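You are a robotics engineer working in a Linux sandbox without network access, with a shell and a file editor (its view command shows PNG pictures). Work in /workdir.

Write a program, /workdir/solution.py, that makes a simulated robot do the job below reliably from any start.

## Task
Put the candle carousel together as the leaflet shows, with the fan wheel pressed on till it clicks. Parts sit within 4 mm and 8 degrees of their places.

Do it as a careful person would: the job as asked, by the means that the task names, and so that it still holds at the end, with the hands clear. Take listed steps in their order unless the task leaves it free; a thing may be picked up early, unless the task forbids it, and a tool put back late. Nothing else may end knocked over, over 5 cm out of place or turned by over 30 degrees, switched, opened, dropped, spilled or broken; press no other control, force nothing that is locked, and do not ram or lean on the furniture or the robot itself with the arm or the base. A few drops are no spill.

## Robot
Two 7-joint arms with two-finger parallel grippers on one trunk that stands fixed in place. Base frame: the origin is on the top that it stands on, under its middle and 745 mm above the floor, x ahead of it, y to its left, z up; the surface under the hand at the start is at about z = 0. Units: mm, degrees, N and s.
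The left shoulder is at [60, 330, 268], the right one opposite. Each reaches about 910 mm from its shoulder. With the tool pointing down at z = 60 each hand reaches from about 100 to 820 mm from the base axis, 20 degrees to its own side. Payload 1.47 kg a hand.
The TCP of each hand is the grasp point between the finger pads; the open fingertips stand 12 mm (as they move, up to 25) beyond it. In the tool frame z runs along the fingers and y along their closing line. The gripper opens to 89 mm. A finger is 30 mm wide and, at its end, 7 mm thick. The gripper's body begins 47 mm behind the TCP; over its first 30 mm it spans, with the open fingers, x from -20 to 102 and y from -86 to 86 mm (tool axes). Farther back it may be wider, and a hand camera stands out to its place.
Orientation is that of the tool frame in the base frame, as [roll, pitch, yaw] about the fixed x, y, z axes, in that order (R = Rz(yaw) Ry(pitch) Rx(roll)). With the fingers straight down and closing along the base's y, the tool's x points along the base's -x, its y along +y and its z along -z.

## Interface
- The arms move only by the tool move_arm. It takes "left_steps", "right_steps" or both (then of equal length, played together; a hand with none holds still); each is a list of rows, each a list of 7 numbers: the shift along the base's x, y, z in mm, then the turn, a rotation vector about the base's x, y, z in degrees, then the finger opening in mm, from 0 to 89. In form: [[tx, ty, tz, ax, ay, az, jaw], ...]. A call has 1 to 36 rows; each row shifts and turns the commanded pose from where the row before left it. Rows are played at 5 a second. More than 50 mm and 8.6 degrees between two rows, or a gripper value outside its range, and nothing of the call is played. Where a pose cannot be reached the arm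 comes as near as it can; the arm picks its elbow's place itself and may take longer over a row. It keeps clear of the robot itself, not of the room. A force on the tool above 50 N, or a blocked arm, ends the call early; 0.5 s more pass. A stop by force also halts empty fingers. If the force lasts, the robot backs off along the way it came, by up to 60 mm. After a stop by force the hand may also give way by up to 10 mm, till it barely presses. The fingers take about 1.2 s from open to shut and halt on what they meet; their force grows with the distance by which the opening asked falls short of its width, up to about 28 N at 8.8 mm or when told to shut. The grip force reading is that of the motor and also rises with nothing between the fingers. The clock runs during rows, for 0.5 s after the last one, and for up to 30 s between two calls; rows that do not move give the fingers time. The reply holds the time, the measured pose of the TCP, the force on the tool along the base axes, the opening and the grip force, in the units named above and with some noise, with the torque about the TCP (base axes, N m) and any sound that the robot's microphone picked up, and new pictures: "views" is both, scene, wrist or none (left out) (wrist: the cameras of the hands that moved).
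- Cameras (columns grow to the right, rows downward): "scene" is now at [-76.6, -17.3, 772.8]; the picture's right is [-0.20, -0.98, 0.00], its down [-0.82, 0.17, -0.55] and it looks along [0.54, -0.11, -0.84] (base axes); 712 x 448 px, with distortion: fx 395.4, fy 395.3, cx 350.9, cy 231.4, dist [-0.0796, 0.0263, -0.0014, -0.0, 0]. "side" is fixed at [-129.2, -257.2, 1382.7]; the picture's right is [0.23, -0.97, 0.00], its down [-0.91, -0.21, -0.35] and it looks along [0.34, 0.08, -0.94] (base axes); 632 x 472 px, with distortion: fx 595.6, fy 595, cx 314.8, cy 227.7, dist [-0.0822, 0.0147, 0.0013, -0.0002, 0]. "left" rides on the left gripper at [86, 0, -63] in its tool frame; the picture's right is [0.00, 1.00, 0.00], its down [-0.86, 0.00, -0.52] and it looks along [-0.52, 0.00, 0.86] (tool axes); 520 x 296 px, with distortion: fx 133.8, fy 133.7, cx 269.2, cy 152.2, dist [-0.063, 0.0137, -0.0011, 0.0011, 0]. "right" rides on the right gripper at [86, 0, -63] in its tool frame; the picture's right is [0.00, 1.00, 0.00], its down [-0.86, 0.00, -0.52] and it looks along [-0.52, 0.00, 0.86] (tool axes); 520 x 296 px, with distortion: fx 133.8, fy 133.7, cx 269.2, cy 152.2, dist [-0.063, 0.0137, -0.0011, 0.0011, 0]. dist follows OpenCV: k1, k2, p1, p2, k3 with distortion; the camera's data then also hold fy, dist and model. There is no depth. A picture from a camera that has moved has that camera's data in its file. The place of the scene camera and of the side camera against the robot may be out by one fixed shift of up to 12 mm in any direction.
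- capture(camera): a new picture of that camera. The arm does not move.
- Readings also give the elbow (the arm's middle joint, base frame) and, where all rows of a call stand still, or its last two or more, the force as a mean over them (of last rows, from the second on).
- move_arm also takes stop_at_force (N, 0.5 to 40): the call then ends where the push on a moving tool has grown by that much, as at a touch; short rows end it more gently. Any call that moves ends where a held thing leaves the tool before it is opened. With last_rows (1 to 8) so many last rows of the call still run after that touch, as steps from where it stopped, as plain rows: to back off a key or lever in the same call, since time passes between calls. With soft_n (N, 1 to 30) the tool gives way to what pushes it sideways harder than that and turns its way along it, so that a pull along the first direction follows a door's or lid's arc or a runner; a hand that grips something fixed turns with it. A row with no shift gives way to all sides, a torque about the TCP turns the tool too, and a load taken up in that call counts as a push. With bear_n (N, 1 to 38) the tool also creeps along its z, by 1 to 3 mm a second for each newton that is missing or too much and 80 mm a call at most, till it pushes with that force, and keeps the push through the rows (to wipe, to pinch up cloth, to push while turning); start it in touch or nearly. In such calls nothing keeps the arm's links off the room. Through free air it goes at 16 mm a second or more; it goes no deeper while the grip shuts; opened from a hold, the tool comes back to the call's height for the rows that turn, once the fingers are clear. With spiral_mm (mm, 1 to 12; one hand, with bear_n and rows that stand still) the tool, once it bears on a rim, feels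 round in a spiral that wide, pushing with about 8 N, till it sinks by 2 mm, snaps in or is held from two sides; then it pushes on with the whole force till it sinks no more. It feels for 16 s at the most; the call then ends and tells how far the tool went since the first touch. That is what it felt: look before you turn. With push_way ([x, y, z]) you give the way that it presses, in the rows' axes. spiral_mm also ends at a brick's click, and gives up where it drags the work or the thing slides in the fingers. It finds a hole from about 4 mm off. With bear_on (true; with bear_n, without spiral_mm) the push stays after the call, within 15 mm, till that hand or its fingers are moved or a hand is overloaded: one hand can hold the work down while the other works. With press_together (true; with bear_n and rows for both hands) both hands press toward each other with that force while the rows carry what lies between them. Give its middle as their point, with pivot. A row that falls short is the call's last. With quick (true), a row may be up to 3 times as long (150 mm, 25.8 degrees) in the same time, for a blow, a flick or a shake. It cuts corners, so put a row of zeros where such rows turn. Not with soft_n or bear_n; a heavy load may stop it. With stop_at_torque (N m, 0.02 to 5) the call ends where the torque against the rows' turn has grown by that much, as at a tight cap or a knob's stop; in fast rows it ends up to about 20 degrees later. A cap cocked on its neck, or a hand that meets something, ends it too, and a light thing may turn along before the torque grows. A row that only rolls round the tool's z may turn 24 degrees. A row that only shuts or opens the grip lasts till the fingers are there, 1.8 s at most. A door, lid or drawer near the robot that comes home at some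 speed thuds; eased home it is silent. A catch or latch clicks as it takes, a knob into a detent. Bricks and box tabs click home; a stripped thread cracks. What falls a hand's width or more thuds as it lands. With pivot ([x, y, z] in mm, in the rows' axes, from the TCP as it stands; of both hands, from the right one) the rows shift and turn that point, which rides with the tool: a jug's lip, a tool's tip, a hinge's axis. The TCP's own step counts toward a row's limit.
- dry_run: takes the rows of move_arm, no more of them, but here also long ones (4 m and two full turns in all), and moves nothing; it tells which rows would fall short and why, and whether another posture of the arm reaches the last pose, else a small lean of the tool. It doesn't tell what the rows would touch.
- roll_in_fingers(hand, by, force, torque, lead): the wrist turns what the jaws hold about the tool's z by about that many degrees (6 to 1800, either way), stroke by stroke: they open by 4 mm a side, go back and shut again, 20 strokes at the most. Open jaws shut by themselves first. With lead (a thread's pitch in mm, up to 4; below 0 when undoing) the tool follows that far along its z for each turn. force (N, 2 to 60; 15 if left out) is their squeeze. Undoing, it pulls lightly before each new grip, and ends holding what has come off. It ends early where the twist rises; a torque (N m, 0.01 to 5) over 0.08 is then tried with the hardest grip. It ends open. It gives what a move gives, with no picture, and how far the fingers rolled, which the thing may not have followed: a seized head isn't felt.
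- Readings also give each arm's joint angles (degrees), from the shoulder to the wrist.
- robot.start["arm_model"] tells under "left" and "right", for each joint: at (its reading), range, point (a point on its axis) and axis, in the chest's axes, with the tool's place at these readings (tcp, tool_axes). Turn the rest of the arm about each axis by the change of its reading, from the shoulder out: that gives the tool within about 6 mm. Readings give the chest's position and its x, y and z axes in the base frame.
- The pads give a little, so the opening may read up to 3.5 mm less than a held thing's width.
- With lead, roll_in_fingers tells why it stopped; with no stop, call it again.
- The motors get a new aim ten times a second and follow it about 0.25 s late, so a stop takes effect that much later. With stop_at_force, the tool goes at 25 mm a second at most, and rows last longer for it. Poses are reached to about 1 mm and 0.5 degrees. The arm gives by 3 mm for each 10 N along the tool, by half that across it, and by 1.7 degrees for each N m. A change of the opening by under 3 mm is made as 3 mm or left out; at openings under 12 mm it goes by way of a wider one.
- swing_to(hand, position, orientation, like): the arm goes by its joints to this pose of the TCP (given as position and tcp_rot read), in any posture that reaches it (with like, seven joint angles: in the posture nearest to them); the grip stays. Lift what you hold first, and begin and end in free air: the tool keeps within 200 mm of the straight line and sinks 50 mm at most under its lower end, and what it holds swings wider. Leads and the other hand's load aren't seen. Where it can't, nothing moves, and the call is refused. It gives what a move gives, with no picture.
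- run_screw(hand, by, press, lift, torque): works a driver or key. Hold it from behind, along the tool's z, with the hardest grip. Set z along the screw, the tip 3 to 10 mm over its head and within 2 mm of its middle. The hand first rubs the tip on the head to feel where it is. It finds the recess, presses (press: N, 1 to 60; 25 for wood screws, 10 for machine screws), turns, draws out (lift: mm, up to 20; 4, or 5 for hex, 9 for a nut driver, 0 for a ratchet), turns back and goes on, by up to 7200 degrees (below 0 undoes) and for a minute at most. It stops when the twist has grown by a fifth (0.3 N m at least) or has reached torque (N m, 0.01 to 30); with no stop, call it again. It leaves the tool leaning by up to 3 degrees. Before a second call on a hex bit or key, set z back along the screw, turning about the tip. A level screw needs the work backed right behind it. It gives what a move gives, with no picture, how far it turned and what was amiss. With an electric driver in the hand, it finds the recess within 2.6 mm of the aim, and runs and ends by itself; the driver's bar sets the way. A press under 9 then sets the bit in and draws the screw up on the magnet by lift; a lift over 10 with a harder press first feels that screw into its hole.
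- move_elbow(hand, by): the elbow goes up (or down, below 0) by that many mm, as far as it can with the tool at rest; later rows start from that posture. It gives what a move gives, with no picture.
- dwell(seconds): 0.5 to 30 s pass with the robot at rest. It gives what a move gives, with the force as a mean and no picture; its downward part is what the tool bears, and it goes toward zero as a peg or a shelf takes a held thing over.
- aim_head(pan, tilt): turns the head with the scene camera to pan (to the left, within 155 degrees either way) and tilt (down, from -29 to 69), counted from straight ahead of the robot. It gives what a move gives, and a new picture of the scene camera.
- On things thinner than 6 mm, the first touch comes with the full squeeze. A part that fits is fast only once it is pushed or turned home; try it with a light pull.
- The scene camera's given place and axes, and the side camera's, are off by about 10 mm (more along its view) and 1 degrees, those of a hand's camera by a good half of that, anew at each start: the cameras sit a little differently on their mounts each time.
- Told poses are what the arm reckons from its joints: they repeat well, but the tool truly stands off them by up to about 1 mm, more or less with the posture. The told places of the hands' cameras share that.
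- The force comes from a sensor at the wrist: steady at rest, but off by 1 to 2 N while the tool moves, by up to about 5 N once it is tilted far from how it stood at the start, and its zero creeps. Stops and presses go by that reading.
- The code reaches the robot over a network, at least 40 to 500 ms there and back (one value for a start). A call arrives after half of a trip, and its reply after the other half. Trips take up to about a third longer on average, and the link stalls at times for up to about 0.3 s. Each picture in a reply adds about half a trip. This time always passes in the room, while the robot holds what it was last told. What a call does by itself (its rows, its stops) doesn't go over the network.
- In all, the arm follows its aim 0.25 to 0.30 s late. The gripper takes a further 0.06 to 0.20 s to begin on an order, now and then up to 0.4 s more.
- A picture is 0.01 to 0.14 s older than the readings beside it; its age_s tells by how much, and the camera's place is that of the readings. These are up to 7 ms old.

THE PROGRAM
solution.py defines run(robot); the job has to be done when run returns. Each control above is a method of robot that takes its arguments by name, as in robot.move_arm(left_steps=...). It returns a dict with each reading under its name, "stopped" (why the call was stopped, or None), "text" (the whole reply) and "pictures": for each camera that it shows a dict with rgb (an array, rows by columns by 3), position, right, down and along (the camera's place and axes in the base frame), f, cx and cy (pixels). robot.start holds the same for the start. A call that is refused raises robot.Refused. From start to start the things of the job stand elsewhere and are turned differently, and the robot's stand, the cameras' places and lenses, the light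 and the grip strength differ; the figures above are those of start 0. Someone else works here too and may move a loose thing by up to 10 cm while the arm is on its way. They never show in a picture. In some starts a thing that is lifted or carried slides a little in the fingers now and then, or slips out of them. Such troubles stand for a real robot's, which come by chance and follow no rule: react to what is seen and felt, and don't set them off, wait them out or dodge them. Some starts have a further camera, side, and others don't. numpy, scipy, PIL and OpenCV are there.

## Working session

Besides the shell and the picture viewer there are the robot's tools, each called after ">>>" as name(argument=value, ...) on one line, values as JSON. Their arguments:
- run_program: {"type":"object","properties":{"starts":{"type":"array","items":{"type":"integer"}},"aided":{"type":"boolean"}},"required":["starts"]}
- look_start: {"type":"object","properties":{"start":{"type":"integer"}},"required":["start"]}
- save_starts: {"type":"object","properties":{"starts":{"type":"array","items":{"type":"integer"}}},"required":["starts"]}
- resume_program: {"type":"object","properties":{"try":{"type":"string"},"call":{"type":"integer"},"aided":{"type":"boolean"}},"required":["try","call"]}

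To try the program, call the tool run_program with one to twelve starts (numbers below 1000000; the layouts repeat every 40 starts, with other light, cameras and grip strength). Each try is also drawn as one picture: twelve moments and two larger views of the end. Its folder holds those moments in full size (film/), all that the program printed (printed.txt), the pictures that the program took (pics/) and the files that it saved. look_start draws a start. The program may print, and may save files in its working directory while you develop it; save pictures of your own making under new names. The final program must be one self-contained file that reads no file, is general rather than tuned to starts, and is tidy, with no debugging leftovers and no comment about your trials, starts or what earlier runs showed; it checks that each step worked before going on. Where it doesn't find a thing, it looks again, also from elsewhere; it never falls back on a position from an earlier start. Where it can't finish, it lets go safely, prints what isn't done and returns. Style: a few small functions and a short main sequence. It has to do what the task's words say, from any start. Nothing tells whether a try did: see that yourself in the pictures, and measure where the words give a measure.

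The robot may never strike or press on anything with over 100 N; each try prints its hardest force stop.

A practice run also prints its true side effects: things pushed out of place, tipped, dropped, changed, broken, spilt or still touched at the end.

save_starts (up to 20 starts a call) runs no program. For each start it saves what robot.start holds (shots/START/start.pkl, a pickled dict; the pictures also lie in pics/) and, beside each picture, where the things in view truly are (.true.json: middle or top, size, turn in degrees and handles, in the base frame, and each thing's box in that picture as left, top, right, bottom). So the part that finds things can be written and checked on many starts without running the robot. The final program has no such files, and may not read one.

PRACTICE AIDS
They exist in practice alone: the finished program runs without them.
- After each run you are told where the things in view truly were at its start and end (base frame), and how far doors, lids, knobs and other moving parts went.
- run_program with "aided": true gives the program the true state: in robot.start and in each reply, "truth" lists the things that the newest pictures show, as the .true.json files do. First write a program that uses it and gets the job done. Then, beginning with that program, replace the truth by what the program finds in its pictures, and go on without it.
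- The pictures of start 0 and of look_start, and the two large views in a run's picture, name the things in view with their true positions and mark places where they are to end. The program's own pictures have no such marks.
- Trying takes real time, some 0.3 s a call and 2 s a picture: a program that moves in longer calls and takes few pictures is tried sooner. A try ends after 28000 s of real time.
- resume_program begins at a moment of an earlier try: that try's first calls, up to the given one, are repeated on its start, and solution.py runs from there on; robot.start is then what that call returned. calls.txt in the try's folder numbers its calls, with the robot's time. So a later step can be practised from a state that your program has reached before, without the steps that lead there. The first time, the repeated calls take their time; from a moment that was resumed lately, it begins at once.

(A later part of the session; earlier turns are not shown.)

```bash
cd /workdir && cat src/p2_vision.py
```

```text
# ---------------------------------------------------------------- pictures

def colour_features(rgb):
    red, green, blue = np.moveaxis(np.log(np.maximum(rgb, 0) + 6), -1, 0)
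    return np.stack([green - red - (blue - red) / 3, blue - red, red], -1)


def colour_shares(rgb, table_colour):
    """How much each pixel looks like each colour. Small dim spots count as dark: they are holes."""
    features = colour_features(rgb) - table_colour
    likely = np.array([(1 + (((features - middle) / spread) ** 2).sum(-1) / 6) ** -4.5 / np.prod(spread)
                       for middle, spread in np.array(list(COLOURS.values()), np.float32)])
    shares = likely / likely.sum(0)
    light = rgb.sum(-1).clip(0) + 10
    around = cv2.morphologyEx(light, cv2.MORPH_CLOSE, cv2.getStructuringElement(cv2.MORPH_ELLIPSE, (17, 17)))
    shares[0] = np.maximum(shares[0], np.clip(2.4 - 3 * light / around, 0, 1))
    return shares


def pick(image, pixels, outside):
    """The image's values at these pixels."""
    x, y = np.moveaxis(np.round(pixels).astype(int), -1, 0)
    inside = (x >= 0) & (y >= 0) & (x < image.shape[1]) & (y < image.shape[0])
    return np.where(inside, image[y * inside, x * inside], outside)


class Picture:
    """A hand camera's picture, freed of distortion, with each pixel's share of each colour."""

    def __init__(self, data, arm):
        self.arm, self.tool, self.width = arm, arm.tool, arm.width
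        self.told = np.eye(4)
        self.told[:3] = np.c_[data['right'], data['down'], data['along'], data['position']]
        self.focus = np.array([data['f'], data.get('fy', data['f'])])
        self.centre = np.array([data['cx'], data['cy']])
        self.size = data['rgb'].shape[1::-1]
        lens = np.r_[np.c_[np.diag(self.focus), self.centre], [[0, 0, 1]]]
        maps = cv2.initUndistortRectifyMap(lens, np.array(data.get('dist', np.zeros(5))), None, lens, self.size, cv2.CV_32FC1)
        self.rgb = cv2.remap(np.ascontiguousarray(data['rgb'], np.uint8), *maps, cv2.INTER_CUBIC, borderMode=cv2.BORDER_REPLICATE)
        if arm.table_colour is None:
            arm.table_colour = self.table_colour()
        shares = (255 * colour_shares(cv2.GaussianBlur(np.float32(self.rgb), (0, 0), .5), arm.table_colour)).astype(np.uint8)
        self.shares = np.array([*shares, *(cv2.dilate(share, np.ones((3, 3))) for share in shares)])

    def table_colour(self):
        """The greenest of the large areas before the robot is the table."""
        pixels, _ = self.project(np.mgrid[100:420:4, -300:300:4, 0:1].reshape(3, -1).T)
        x, y = pixels[pick(self.hand_depths(), pixels, 0) > 1e3].round().astype(int).T
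        features = colour_features(cv2.blur(np.float32(self.rgb), (3, 3))[y, x])
        features = features[abs(features[:, 0] - np.percentile(features[:, 0], 80)) < .04]
        return np.percentile(features, [50, 70, 50], axis=0).diagonal().astype(np.float32)

    def camera(self):
        return self.told @ self.arm.mount_error

    def project(self, points):
        """Pixels and depths of points."""
        seen = local(self.camera(), points)
        return seen[..., :2] / np.maximum(seen[..., 2:], 1) * self.focus + self.centre, seen[..., 2]

    def hand_depths(self):
        depths = np.full(self.size[::-1], 1e4, np.float32)
        for pixels, depth in zip(*self.project(placed(self.tool, box_corners(hand_boxes(self.width))))):
            if depth.min() > 5:
                cv2.fillConvexPoly(depths, cv2.convexHull(pixels.round().astype(np.int32)), 20)
        return cv2.erode(depths, np.ones((3, 3)))

    def edges(self, pixels, normals, colours, reach):
        """How far out along each normal the likeliest edge of that colour lies, and how clear it is."""
        band = 2 + int(reach / 1.5)
        offsets = np.arange(-2 * reach - band - 1, 2 * reach + band + 1.5) / 2
        x, y = np.moveaxis(pixels[:, None] + offsets[:, None] * normals[:, None], -1, 0).astype(np.float32)
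        profile = cv2.remap(np.float32(self.rgb), x, y, cv2.INTER_LINEAR, borderMode=cv2.BORDER_REPLICATE)
        slope = length(np.roll(profile, 1, 1) - np.roll(profile, -1, 1)) / (length(profile).mean(1, keepdims=True) + 40)
        rows = y.clip(0, self.size[1] - 1) + np.float32(colours[:, None] * self.size[1])
        total = cv2.remap(self.shares.reshape(-1, self.size[0]), x, rows, cv2.INTER_LINEAR).cumsum(1) / (255. * band)
        at = np.arange(band + 1, len(offsets) - band - 1)
        inside, outside = total[:, at - 1] - total[:, at - band - 1], total[:, at + band + 1] - total[:, at + 1]
        before, here, after = slope[:, at - 1], slope[:, at], slope[:, at + 1]
        clear = np.tanh(here / .08) * np.sqrt(inside + .01) * (1 - .7 * outside) * (here >= np.maximum(before, after))
        best = np.arange(len(x)), (clear * here ** .25 / (1 + (offsets[at] / reach) ** 2)).argmax(1)
        fine = (after - before)[best] / np.maximum(2 * here - before - after, 1e-4)[best] / 4
        return offsets[at][best[1]] + fine.clip(-.25, .25), clear[best]


class View:
    """A picture with the depth and colour that the known things give each pixel."""

    def __init__(self, picture, things, table=None):
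        self.picture = picture
        nearest = np.full(picture.size[::-1], 8e4, np.float32)
        for thing in things:
            pixels, depth = picture.project(thing.points())
            shown = (depth > 20) & ((pixels > 0) & (pixels < np.array(picture.size) - 1)).all(1)
            codes = np.float32(8 * depth.round() + thing.shape.skin_colours)
            halves = (.8 * thing.shape.spacing * picture.focus[0] / depth + .6).astype(int).clip(1, 8)
            for half in np.unique(halves[shown]):
                layer, these = np.full_like(nearest, 8e4), shown & (halves == half)
                np.minimum.at(layer, tuple(pixels[these].round().astype(int).T[::-1]), codes[these])
                nearest = np.minimum(nearest, cv2.erode(layer, np.ones((2 * half + 1,) * 2)))
        self.depths = np.minimum(nearest // 8 + 5, picture.hand_depths())
        expected = np.where(nearest < 8e4, nearest % 8, TABLE).astype(int)
        plain = (expected != WHITE) & ((nearest < 8e4) | self.sees(table))
        self.usual = np.where(plain, np.take_along_axis(picture.shares, expected[None], 0)[0].clip(64), np.uint8(255))

    def sees(self, table):
        """Which pixels look at the table."""
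        mask = np.full(self.depths.shape, table is None, np.uint8)
        if table is not None:
            pixels, depth = self.picture.project(np.linspace(table, np.roll(table, 1, 0), 60).reshape(-1, 3))
            cv2.fillConvexPoly(mask, cv2.convexHull(pixels[depth > 5].round().astype(np.int32)), 1)
        return mask > 0

    def outline(self, shape, where):
        """Visible points on the shape's colour borders: place, pixel, outward normal and colour."""
        picture = self.picture
        corners = placed(where, shape.corners)
        pixels, depth = picture.project(corners)
        low, high = (limit.reduceat(np.c_[pixels, depth], shape.ends[:-1]) for limit in (np.minimum, np.maximum))
        shown = np.flatnonzero((low[:, 2] > 15) & (low[:, :2] < picture.size).all(1) & (high[:, :2] > 0).all(1))
        if not len(shown):
            return None
        origin = np.maximum(low[shown, :2].min(0) - 3, 0)
        extent = np.minimum(high[shown, :2].max(0) + 3, picture.size) - origin
        canvas = np.full((3 * extent[::-1] + 2).astype(int), -1, np.int8)
        eye = local(where, picture.camera()[None, :3, 3])[0, 2]
        sides = []
        for piece in shown[np.argsort(-abs(shape.heights[shown] - eye), kind='stable')]:
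            drawn = (48 * (pixels[shape.ends[piece]:shape.ends[piece + 1]] - origin)).astype(np.int32)
            hull = cv2.convexHull(drawn, returnPoints=False)[:, 0]
            cv2.fillConvexPoly(canvas, drawn[hull], int(shape.colours[piece]), shift=4)
            hull = hull + shape.ends[piece]
            sides.append(np.c_[hull, np.append(hull[1:], hull[0]), 0 * hull + shape.colours[piece]])
        first, second, colours = np.concatenate(sides).T
        spans = pixels[second] - pixels[first]
        reached = np.append(0, np.cumsum(length(spans)))
        along = np.interp(np.arange(0, reached[-1] - .1, max(1., reached[-1] / 1500)), reached, np.arange(len(reached)))
        side, part = along.astype(int), along[:, None] % 1
        points = corners[first[side]] * (1 - part) + corners[second[side]] * part
        normals, colours = unit(spans[side, ::-1] * [1, -1]), colours[side]
        pixels, depth = picture.project(points)
        inner, outer = (pick(canvas, 3 * (pixels + way * normals - origin), -2) for way in (-.6, .9))
        keep = (inner == colours) & (outer != colours) & (outer != -2) & (pick(self.depths, pixels, 0) > depth)
        keep &= ((pixels > 3) & (pixels < np.array(picture.size) - 4)).all(1)
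        return (points[keep], pixels[keep], normals[keep], colours[keep]) if keep.sum() > 5 else None


def support(views, points, colours):
    """How much better the views agree with things of these colours at these points than with none."""
    logs = np.log(np.arange(25, 281), dtype=np.float32)
    total, weight = 0, 3e-6
    for view in views:
        pixels, depth = view.picture.project(points)
        x, y = (pixels[..., k].round().astype(int).clip(0, view.picture.size[k] - 1) for k in (0, 1))
        seen = (abs(pixels[..., 0] - x) + abs(pixels[..., 1] - y) <= 1) & (depth > 40) & (depth < view.depths[y, x])
        share, usual = view.picture.shares[colours, y, x], view.usual[y, x]
        trust = seen * (1 - np.minimum(share, usual) / 300) / (depth ** 2 + 1)
        total = total + trust * (logs[share] - logs[usual])
        weight = weight + trust
    return total / weight


FREE, UPRIGHT = np.array([30, 30, 30, 30, 30, 30.]), np.array([30, 30, .01, .01, .01, 30])


def fit(shape, where, views, reaches=(4, 3, 3, 2, 2, 1.5), slack=FREE, axes=np.eye(3), calibrate=False, near=None):
    """Fit a shape's outline to the edges in the views. Returns the pose and how well it fits.

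    slack tells how far each shift along the axes, and each turn about them, may stray.
    With calibrate the camera's mount is fitted too. With near, the edges next to that point count most.
    """
    start = where = where @ pose(shape.middle)
    score, arm, frame = 0, views[0].picture.arm, block_diag(axes, axes, np.eye(6))
    for reach in reaches:
        normal = frame * (reach / np.r_[slack, 6, 6, 6, .7, .7, .7]) ** 2 @ frame.T
        pull = normal @ np.r_[step_between(where, start), step_between(arm.mount_error, np.eye(4))]
        merits = []
        for view in views:
            outline = view.outline(shape, where @ pose(-shape.middle))
            if outline is None:
                continue
            points, pixels, normals, colours = outline
            offset, clear = view.picture.edges(pixels, normals, colours, reach)
            camera = view.picture.camera()
            seen = local(camera, points)
            slope = np.c_[normals, -(normals * seen[:, :2]).sum(1) / seen[:, 2]] * view.picture.focus[0] / seen[:, 2:]
            push = slope @ camera[:3, :3].T
            jacobian = np.c_[push, np.radians(np.cross(points - where[:3, 3], push)),
                             -calibrate * np.c_[slope, np.radians(np.cross(seen, slope))]]
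            weight = clear ** 2 / (1 + (offset / (.4 * reach)) ** 2)
            if near is not None:
                spread = 200 + length(points - near) ** 2
                weight *= (spread.min() / spread) ** 2
            normal += jacobian.T @ (jacobian * weight[:, None])
            pull += jacobian.T @ (weight * offset)
            merits.append(clear * np.exp(-offset ** 2 / 1.5))
        if not merits:
            return start @ pose(-shape.middle), 0.
        step = np.linalg.solve(normal, pull)
        where = nudged(where, step[:6])
        if calibrate:
            arm.mount_error = arm.mount_error @ pose(step[6:9], step[9:])
        score = np.concatenate(merits).sum() / (sum(map(len, merits)) + 10)
    return where @ pose(-shape.middle), score


def contrast(views, poses, probes):
    """How well a shape at these poses is filled with its colours, and how little of them is left around it."""
    points, colours = probes
    on, off = np.moveaxis(support(views, placed(poses[:, None], points), colours + [[NEARBY], [0]]), 1, 0)
    return (on - .7 * off.clip(-.6) - .7).mean(1)


def guesses(kind, views, low, high, count):
    """Random poses of a thing, standing, lying or anyhow, that put a point of it where its colour is seen."""
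    shape = SHAPES[kind]
    main = np.bincount(shape.skin_colours).argmax()
    places = CHANCE.uniform(low, high, (min(int(np.prod(np.subtract(high, low)) / 200), 300000), 3))
    places[:, 2] = low[2] + (places[:, 2] - low[2]) * CHANCE.choice([.15, 1], len(places))
    odds = support(views, places, main + NEARBY) - .2
    best = np.argsort(-odds)[:max(50, (odds > .1).sum())]
    _, cells, crowds = np.unique(places[best] // 25, axis=0, return_inverse=True, return_counts=True)
    odds = odds[best].clip(.01) ** 2 / (crowds[cells] + 5)
    places = places[CHANCE.choice(best, count, p=odds / odds.sum())]
    yaw, roll, spin = CHANCE.uniform(-180, 180, (3, count))
    roll = np.choose(np.arange(count) % 4, [0, 90 * np.sign(roll), roll, 0])
    poses = turn('z', yaw / 30) if kind in FURNITURE else turn('z', yaw) @ turn('x', roll) @ turn('z', spin * (kind != 'vane'))
    anchors = CHANCE.choice(shape.skin[shape.skin_colours == main], count)
    return shifted(poses, (places - placed(poses, anchors[:, None])[:, 0]) * [1, 1, kind not in FURNITURE])


def rivals(poses, merit):
    """How many better poses there are next to each."""
    return ((cdist(poses[:, :3, 3], poses[:, :3, 3]) < 20) & (merit > merit[:, None])).sum(1)


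def search(kind, views, low, high):
    """The likeliest distinct poses of a thing inside a box, best first, found by trial and error."""
    shape, fixed = SHAPES[kind], kind in FURNITURE
    probes = shape.probes(300, (15, 15, 0)) if fixed else shape.probes(60, 8)
    poses = guesses(kind, views, low, high, 100 if fixed else 600)
    merit = contrast(views, poses, probes)
    for size in np.geomspace(.3, .05, 48):
        best = np.argsort(.03 * rivals(poses @ pose(shape.middle), merit) - merit)[:max(50, int(.93 * len(merit)))]
        poses, merit = poses[best], merit[best]
        steps = CHANCE.normal(0, size, (len(poses), 6)) * (CHANCE.random((len(poses), 6)) < .5)
        steps *= np.repeat([.6 * shape.radius, 40], 3) * ([1, 1, 0, 0, 0, .3] if fixed else 1)
        tried = nudged(poses @ pose(shape.middle), steps) @ pose(-shape.middle)
        gain = contrast(views, tried, probes) - merit
        poses[gain > 0], merit = tried[gain > 0], merit + gain.clip(0)
    order = np.argsort(-merit)
    return poses[order[rivals(poses[order] @ pose(shape.middle), merit[order]) == 0]]


def examine(kind, where, views):
    """Fit a thing near this pose, trying its lookalikes. Returns the thing, with how sure it is."""
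    shape, fixed = SHAPES[kind], kind in FURNITURE
    views = sorted(views, key=lambda view: length(local(view.picture.camera(), placed(where, shape.middle[None]))[0] * [2, 2, 1]))
    starts = where @ pose(shape.middle) @ LOOKALIKES.get(kind, turn('x', [0, 180])) @ pose(-shape.middle)
    reaches, slack, count = ((14, 9, 6, 4, 3, 2, 1.5), UPRIGHT, 12) if fixed else ((4, 3, 3, 2, 2, 1.5), FREE, 4)
    poses, scores = map(np.array, zip(*(fit(shape, start, views[:count], reaches, slack) for start in starts)))
    sure = scores + contrast(views, poses, shape.probes(300, (15, 15, 0) if fixed else 8)) / 2
    sure += .06 * (poses[:, 2, 2] > .98) + (placed(poses, shape.corners)[..., 2].min(1) + 3).clip(None, 0) / 20
    return Thing(kind, poses[sure.argmax()], sure.max())


def overlap(thing, other):
    """The share of a thing's surface that lies where the other thing is."""
    return (cKDTree(other.points()).query(thing.points(), distance_upper_bound=4)[0] < 4).mean()


def find(kinds, pictures, known, table, low, high):
    """As many of the listed things as the pictures show in a box, the surest first."""
    found, kinds = [], list(kinds)
    for needed in (.65, .45, .25):
        views = [View(picture, known + found, table) for picture in pictures if kinds]
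        offers = [examine(kind, where, views) for kind in dict.fromkeys(kinds)
                  for where in search(kind, views, low, high)[:kinds.count(kind) + 2]]
        for thing in sorted(offers, key=lambda offer: -offer.sure):
            if thing.sure > needed and thing.kind in kinds and all(overlap(thing, other) < .3 for other in known + found if other.kind in KIT):
                found.append(thing)
                kinds.remove(thing.kind)
    return found


def find_table(pictures):
    """The corners of the table top."""
    grid = np.moveaxis(np.mgrid[-100:1000:5, -900:900:5, 0:1][..., 0], 0, -1)
    votes = 0
    for picture in pictures:
        pixels, depth = picture.project(grid)
        votes = votes + (pick(picture.shares[TABLE], pixels, 0) > 170) * (depth > 50)
    mask = cv2.morphologyEx(np.uint8(votes > 1), cv2.MORPH_OPEN, np.ones((5, 5)))
    _, labels, sizes, _ = cv2.connectedComponentsWithStats(mask)
    top = grid[mask * (sizes[labels, 4] > 1000) > 0]
    return np.c_[cv2.boxPoints(cv2.minAreaRect(np.float32(top[:, :2]))), np.zeros(4)]
```

```bash
cd /workdir && cat src/p3_arm.py src/p4_cell.py
```

```text
# ---------------------------------------------------------------- arms

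LINK_RADIUS = 60
BALL = LINK_RADIUS * unit(CHANCE.normal(size=(60, 3)))


class Arm:
    """One arm: its readings, its kinematics and its plain moves."""

    def __init__(self, robot, side):
        self.robot, self.side = robot, side
        self.sign = 1 if side == 'left' else -1
        model = robot.start['arm_model'][side]
        chest = np.eye(4)
        chest[:3] = np.c_[np.transpose(robot.start['chest axes']), robot.start['chest position']]
        self.zero = np.array(model['at'], float)
        self.limits = np.array(model['range'], float).T
        self.limits[0, [1, 5]] = -80, 5  # The elbow stays high and the wrist never flips.
        self.pivots = placed(chest, np.array(model['point'], float))
        self.axes = unit(np.array(model['axis'], float) @ chest[:3, :3].T)
        self.flange = np.eye(4)
        self.flange[:3] = np.c_[np.transpose(model['tool_axes']), model['tcp']]
        self.flange = chest @ self.flange
        self.mount_error = np.eye(4)
        self.table_colour = self.wall = self.other = self.held = self.grip = None
        self.jaw, self.clicks, self.setbacks = 89., 0, []
        self.read(robot.start)
        self.goal = self.tool

    def read(self, reply, aim=np.eye(4)):
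        """Take in a reply. The hand's aim is steadier than its reading, so moves start from it where the two agree."""
        self.tool = pose(reply[self.side + '_position'])
        self.tool[:3, :3] = Rotation.from_euler('xyz', reply[self.side + '_tcp_rot'], degrees=True).as_matrix()
        self.aim = aim if length(step_between(aim, self.tool)) < 1.3 and not reply['stopped'] else self.tool
        self.force = np.array(reply[self.side + '_wrist_force'], float)
        self.width = reply[self.side + '_gripper_width']
        self.joints = np.array(reply[self.side + '_joint angles'], float)
        self.clicks += any(sound in reply['text'].partition('heard')[2] for sound in ('snap', 'click'))
        if self.held:
            self.held.pose = self.tool @ inverse(self.grip.tool)
            if self.width < max(self.grip.width - 5, self.grip.width / 3) or 'left the tool' in str(reply['stopped']):
                part, self.held = self.held, None
                part.pose = raised(part.pose, -part.points()[:, 2].min())
                raise Trouble(f'the {part.kind} slipped out')
        return reply

    def hold(self, part, where):
        """Take note that the hand holds a part, which has this pose now."""
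        self.held, part.pose = part, where
        self.grip = self.grip._replace(tool=inverse(where) @ self.tool)

    def chain(self, joints):
        """Tool poses, joint places and joint axes for a stack of joint angles."""
        frame, places, axes = np.tile(np.eye(4), (len(joints), 1, 1)), [], []
        turns = pose(rotvec=(joints - self.zero).T[..., None] * self.axes[:, None])
        for pivot, axis, joint in zip(self.pivots, self.axes, turns):
            places.append(placed(frame, pivot[None])[:, 0])
            axes.append(frame[:, :3, :3] @ axis)
            frame = frame @ shifted(joint, pivot - joint[:, :3, :3] @ pivot)
        return frame @ self.flange, np.stack(places, 1), np.stack(axes, 1)

    def spine(self, joints):
        """Points along the middle of the links, from the elbow to the wrist."""
        tools, places, axes = self.chain(joints)
        elbow, wrist, along = places[:, 3], places[:, 4], axes[:, 4]
        bend = wrist + ((elbow - wrist) * along).sum(1, keepdims=True) * along
        housing = elbow - 45 * axes[:, 3], elbow + 45 * axes[:, 3]
        return np.stack([places[:, 2], *housing, *np.linspace(bend, wrist, 9), backed(tools, 235)[:, :3, 3]], 1)

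    def hand(self):
        return Thing('hand', self.tool, shape=hand_shape(round(self.width)))

    def body(self, joints=None):
        """Points all over the arm, as it stands with its load or else in the given posture."""
        if joints is None:
            joints, load = self.joints, [thing.points() for thing in (self.hand(), self.held) if thing]
        else:
            load = [placed(self.chain(joints[None])[0][0], hand_shape(89).skin)]
        spine = self.spine(joints[None])[0]
        spine = np.r_[spine, np.linspace(self.pivots[0], spine[0], 6)]
        return np.concatenate([*(spine[:, None] + BALL), *load])

    def follow(self, goals, joints, rounds=25):
        """Joint angles for the goals, from these on, and how strained each posture is. The elbow shuns the wall."""
        weights = np.array([1, 1, 1, 5, 5, 5, .2])
        for _ in range(rounds):
            tools, places, axes = self.chain(joints)
            beyond = (self.sign * (places[:, 2, 1:2] - self.wall) + LINK_RADIUS + 50).clip(0)
            error = np.c_[step_between(tools, goals), -self.sign * beyond] * weights
            levers = np.radians(np.cross(axes, tools[:, None, :3, 3] - places))
            elbow = np.radians(np.cross(axes, places[:, 2:3] - places))[..., 1] * (np.arange(7) < 2) * (beyond > 0)
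            jacobian = np.dstack([levers, axes, elbow]) * weights
            tight = joints - np.clip(joints, self.limits[0] + 25, self.limits[1] - 25)
            stiffness = .2 + (tight / 15) ** 2
            pull = jacobian @ error[..., None] - (stiffness * tight / 3 + .1 * joints * (np.arange(7) == 2))[..., None]
            change = np.linalg.solve(jacobian @ np.swapaxes(jacobian, 1, 2) + stiffness[..., None] * np.eye(7), pull)[..., 0]
            change *= 25 / np.maximum(25, abs(change).max(1, keepdims=True))
            joints = np.clip(joints + change, self.limits[0] + 6, self.limits[1] - 6)
        strain = length(tight) + .5 * abs(joints[:, 2]) + np.maximum(0, abs(joints[:, 4]) - 80) / 4 + abs(joints[:, 6]) / 50
        return joints, np.where(length(error[:, :6]) < 4, strain, np.inf)

    def reach(self, goals):
        """The least strained elbow-up posture for each goal, and its strain."""
        wrists = goals[:, :3, 3] - 150 * goals[:, :3, 2] - self.pivots[0]
        bearing = np.degrees(np.arctan2(wrists[:, 1], wrists[:, 0]))
        twist = (np.degrees(np.arctan2(goals[:, 0, 1], -goals[:, 1, 1])) - bearing + 180) % 360 - 180
        seeds = np.array([[0, -10, 0, 120, roll, bend, 0] for roll, bend in ((0, 60), (70, 55), (-70, 55))])
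        seeds = seeds[:, None] + self.sign * (np.outer(-bearing, np.eye(7)[0]) + np.outer(.9 * twist, np.eye(7)[6]))
        joints, strain = self.follow(np.tile(goals, (3, 1, 1)), seeds.reshape(-1, 7))
        best = strain.reshape(3, -1).argmin(0) * len(goals) + np.arange(len(goals))
        return joints[best], strain[best]

    def play(self, steps, **options):
        rows = [[*map(float, step), float(self.jaw)] for step in steps]
        reply = self.robot.move_arm(**{self.side + '_steps': rows}, **options)
        return self.read(reply, functools.reduce(nudged, np.array(steps), self.aim))

    def glide(self, goal, pace=35, **options):
        """Move along a straight line. Returns why the move was stopped, if it was."""
        step = step_between(self.aim, goal)
        count = int(max(length(step[:3]) / pace, length(step[3:]) / 8)) + 1
        for first in range(0, count, 36):
            stopped = self.play([step / count] * min(36, count - first), **options)['stopped']
            if stopped:
                return stopped
        return None

    def approach(self, goal):
        """Move slowly to a pose close by that has to be reached."""
        for _ in range(2):
            if not self.glide(goal, pace=12) and apart(self.tool, goal) < 1.3:
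                return
        if apart(self.tool, goal) > 2.5:
            raise Trouble(f'the {self.side} hand did not get to its place')

    def swing(self, joints):
        """Move by the joints, in short stretches so that the way is the planned one. A refused stretch is played as rows."""
        for posture in np.linspace(self.joints, joints, int(abs(joints - self.joints)[:6].max() / 50) + 2)[1:]:
            way = self.chain(np.linspace(self.joints, posture, int(abs(posture - self.joints).sum() / 16) + 2))[0]
            angles = Rotation.from_matrix((way[-1] @ turn('x', .02))[:3, :3]).as_euler('xyz', degrees=True)
            try:
                reply = self.robot.swing_to(hand=self.side, position=way[-1, :3, 3].tolist(), orientation=angles.tolist(), like=posture.tolist())
                stopped = self.read(reply, way[-1])['stopped']
            except self.robot.Refused:
                stopped = next(filter(None, map(self.glide, way[1:])), None)
            if stopped:
                return stopped
        return None

    def rest(self, **options):
        return self.play(np.zeros((2, 6)), **options)

    def set_jaw(self, jaw):
        if jaw != self.jaw:
            self.jaw = jaw
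            self.play(np.zeros((3, 6)))

    def picture(self):
        return Picture(self.rest(views='wrist')['pictures'][self.side], self)


# ---------------------------------------------------------------- the cell, and moving about in it

class Cell:
    """The two arms and what is known of the things around them."""

    def __init__(self, robot):
        self.robot = robot
        self.arms = left, right = Arm(robot, 'left'), Arm(robot, 'right')
        left.other, right.other = right, left
        self.fixed, self.built, self.loose = [Thing('robot', np.eye(4))], [], []
        self.table = None
        self.set_walls(670, 490, -660)

    def set_walls(self, far, left, right):
        self.low, self.high = np.array([-900., right, -6]), np.array([far, left, 2000.])
        self.arms[0].wall, self.arms[1].wall = left, right

    def things(self, but=None):
        held = [arm.held for arm in self.arms if arm.held]
        return [thing for thing in self.fixed + self.built + self.loose if thing is not but and thing not in held]

    def middle(self):
        return (self.low[1] + self.high[1]) / 2

    def part(self, kind):
        return next(thing for thing in self.built if thing.kind == kind)

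    def holder(self):
        return next((arm for arm in self.arms if arm.held), None)

    def parking(self, arm, aside=430):
        tool = pose((270, self.middle() + arm.sign * min(aside, self.high[1] - self.middle() - 140), 400)) @ pointing_down(0)
        return tool, arm.reach(tool[None])[0][0]

    def room(self, arm, but=None, parked=True, extra=()):
        """The room for an arm, with the other arm parked or else as it stands."""
        other = arm.other.body(self.parking(arm.other)[1] if parked else None)
        return Room(np.concatenate([other, *extra] + [thing.points() for thing in self.things(but)]), self.low, self.high)

    def views(self, pictures, but=None):
        """The pictures, with all else that is known to be in them."""
        things = self.things(but) + [arm.held for arm in self.arms if arm.held not in (None, but)]
        return [View(picture, things + [picture.arm.other.hand()], self.table) for picture in pictures]


class Room:
    """Points to keep clear of, within walls. Gaps count up to FAR."""
    FAR = 35

    def __init__(self, points, low=-np.inf, high=np.inf):
        self.columns, self.low, self.high = np.ascontiguousarray(points.T, np.float32), low, high
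        self.tree = cKDTree(points, balanced_tree=False)

    def wall_gap(self, points):
        return np.minimum(points - self.low, self.high - points).min((-1, -2))

    def gap(self, points, radius=0):
        nearest = self.tree.query(points, distance_upper_bound=self.FAR + radius)[0].min(-1)
        return np.minimum(np.minimum(nearest, self.wall_gap(points)) - radius, self.FAR)

    def hand_gap(self, tools, jaw):
        boxes = hand_boxes(jaw)
        corners = placed(tools, box_corners(boxes).reshape(-1, 3))
        gaps = np.minimum(self.wall_gap(corners), self.FAR)
        points = within(self.columns, corners, self.FAR)
        middles, halves = np.float32([boxes.mean(2).T, np.ptp(boxes, axis=2).T / 2])[..., None]
        for k in np.flatnonzero(gaps > 0):
            tool = np.float32(tools[k, :3])
            near = within(tool[:, :3].T @ (points - tool[:, 3:]), np.swapaxes(boxes, 1, 2), gaps[k])
            beyond = np.maximum(abs(near[:, None] - middles) - halves, 0) ** 2
            gaps[k] = np.sqrt(sum(beyond).min(initial=gaps[k] ** 2))
        return gaps

    def link_gap(self, arm, joints):
        return self.gap(arm.spine(joints), LINK_RADIUS)

    def load_gap(self, arm, tools):
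        """The gap of the hand together with what it holds."""
        gaps = self.hand_gap(tools, arm.width)
        if arm.held:
            gaps = np.minimum(gaps, self.gap(placed(tools @ inverse(arm.grip.tool), arm.held.shape.skin[::5])))
        return gaps


def within(columns, corners, margin):
    """Of some points, given as columns, those inside the box around the corners."""
    corners = np.float32(corners).reshape(-1, 3, 1)
    return columns.compress(((columns > corners.min(0) - margin) & (columns < corners.max(0) + margin)).all(0), 1)


def lowest(arm, tool):
    """The height of the lowest point of the hand and its load."""
    points = box_corners(hand_boxes(arm.width)).reshape(-1, 3)
    if arm.held:
        points = np.r_[points, local(arm.grip.tool, arm.held.shape.corners)]
    return placed(tool, points)[:, 2].min()


def way_out(arm, room, end, posture, level, shift):
    """A pose in the open, at least this high, that a free straight line joins with the given one; and its posture."""
    margin = min(room.load_gap(arm, end[None])[0] - 2, 8)
    for aside in np.r_[np.outer((0, -70, -150), end[:3, 2]), ring(80, 0, range(0, 360, 60))[:, :3, 3]]:
        top = shifted(end, shift + aside)
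        top = raised(top, max(0, level - lowest(arm, top)))
        leg = np.linspace(end, top, int(apart(end, top) / 12) + 2)
        if room.load_gap(arm, top[None])[0] > 25 and all(room.load_gap(arm, tool[None])[0] > margin for tool in leg):
            joints, strain = arm.follow(top[None], posture[None], 12)
            if np.isfinite(strain[0]):
                return top, joints[0]
    return None


def route(cell, arm, goal, joints):
    """The lowest free way to a goal: a straight move into the open, a swing, and a straight move in."""
    room = cell.room(arm, parked=False)
    link_margin = min(*room.link_gap(arm, np.array([arm.joints, joints])) - 8, 10)
    inside = np.array([320, cell.middle() + 150 * arm.sign, 0])
    for level, pull in itertools.product(range(100, 400, 55), (0, .3, .6)):
        outs = [way_out(arm, room, end, posture, level, pull * (inside - end[:3, 3] * (1, 1, 0)))
                for end, posture in ((arm.tool, arm.joints), (goal, joints))]
        if all(outs):
            (start, first), (end, last) = outs
            swing = np.linspace(first, last, int(max(apart(start, end) / 25, abs(last - first).max() / 10)) + 2)
            links = np.r_[swing, [(arm.joints + first) / 2, (joints + last) / 2]]
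            if room.link_gap(arm, links).min() > link_margin and room.load_gap(arm, arm.chain(swing)[0]).min() > 25:
                return start, last
    return None


def travel(cell, arm, goal, joints, detour=True):
    """Bring a hand to a pose without touching anything, by way of a high place in the open if need be."""
    joints = arm.follow(goal[None], joints[None], 12)[0][0]
    way = route(cell, arm, goal, joints)
    if not way and detour:
        travel(cell, arm, *cell.parking(arm, 300), detour=False)
        way = route(cell, arm, goal, joints)
    arm.goal = goal
    if not way:
        raise NoWay(f'no free way for the {arm.side} hand')
    top, posture = way
    stopped = (apart(arm.tool, top) > 3 and arm.glide(top)) or arm.swing(posture) or (apart(arm.tool, goal) > 3 and arm.glide(goal))
    if stopped or apart(arm.tool, goal) > 5:
        raise Trouble(f'the {arm.side} hand was held up: {stopped}')


def park(cell, arm):
    """Take an arm out of the way. If the other arm hems it in, that one goes first."""
    tool, joints = cell.parking(arm)
    if apart(arm.tool, tool) > 20:
        try:
            travel(cell, arm, tool, joints)
        except NoWay:
            travel(cell, arm.other, *cell.parking(arm.other))
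            travel(cell, arm, tool, joints)


def unfold(cell, arm):
    """From the start to the parking place, by rows: the wrist unwinds and the elbow comes up."""
    arm.glide(shifted(arm.tool, (-40, 0, 360 - arm.tool[2, 3])))
    unwound = arm.chain(arm.joints[None] * [1, 1, 1, 1, 1, 1, .2])[0][0]
    arm.glide(shifted(unwound, cell.parking(arm)[0][:3, 3] - unwound[:3, 3]))
    arm.read(cell.robot.move_elbow(hand=arm.side, by=150))


def go(cell, arm, goal, joints=None):
    """Travel to a pose, with the other arm out of the way."""
    park(cell, arm.other)
    travel(cell, arm, goal, arm.reach(goal[None])[0][0] if joints is None else joints)
```

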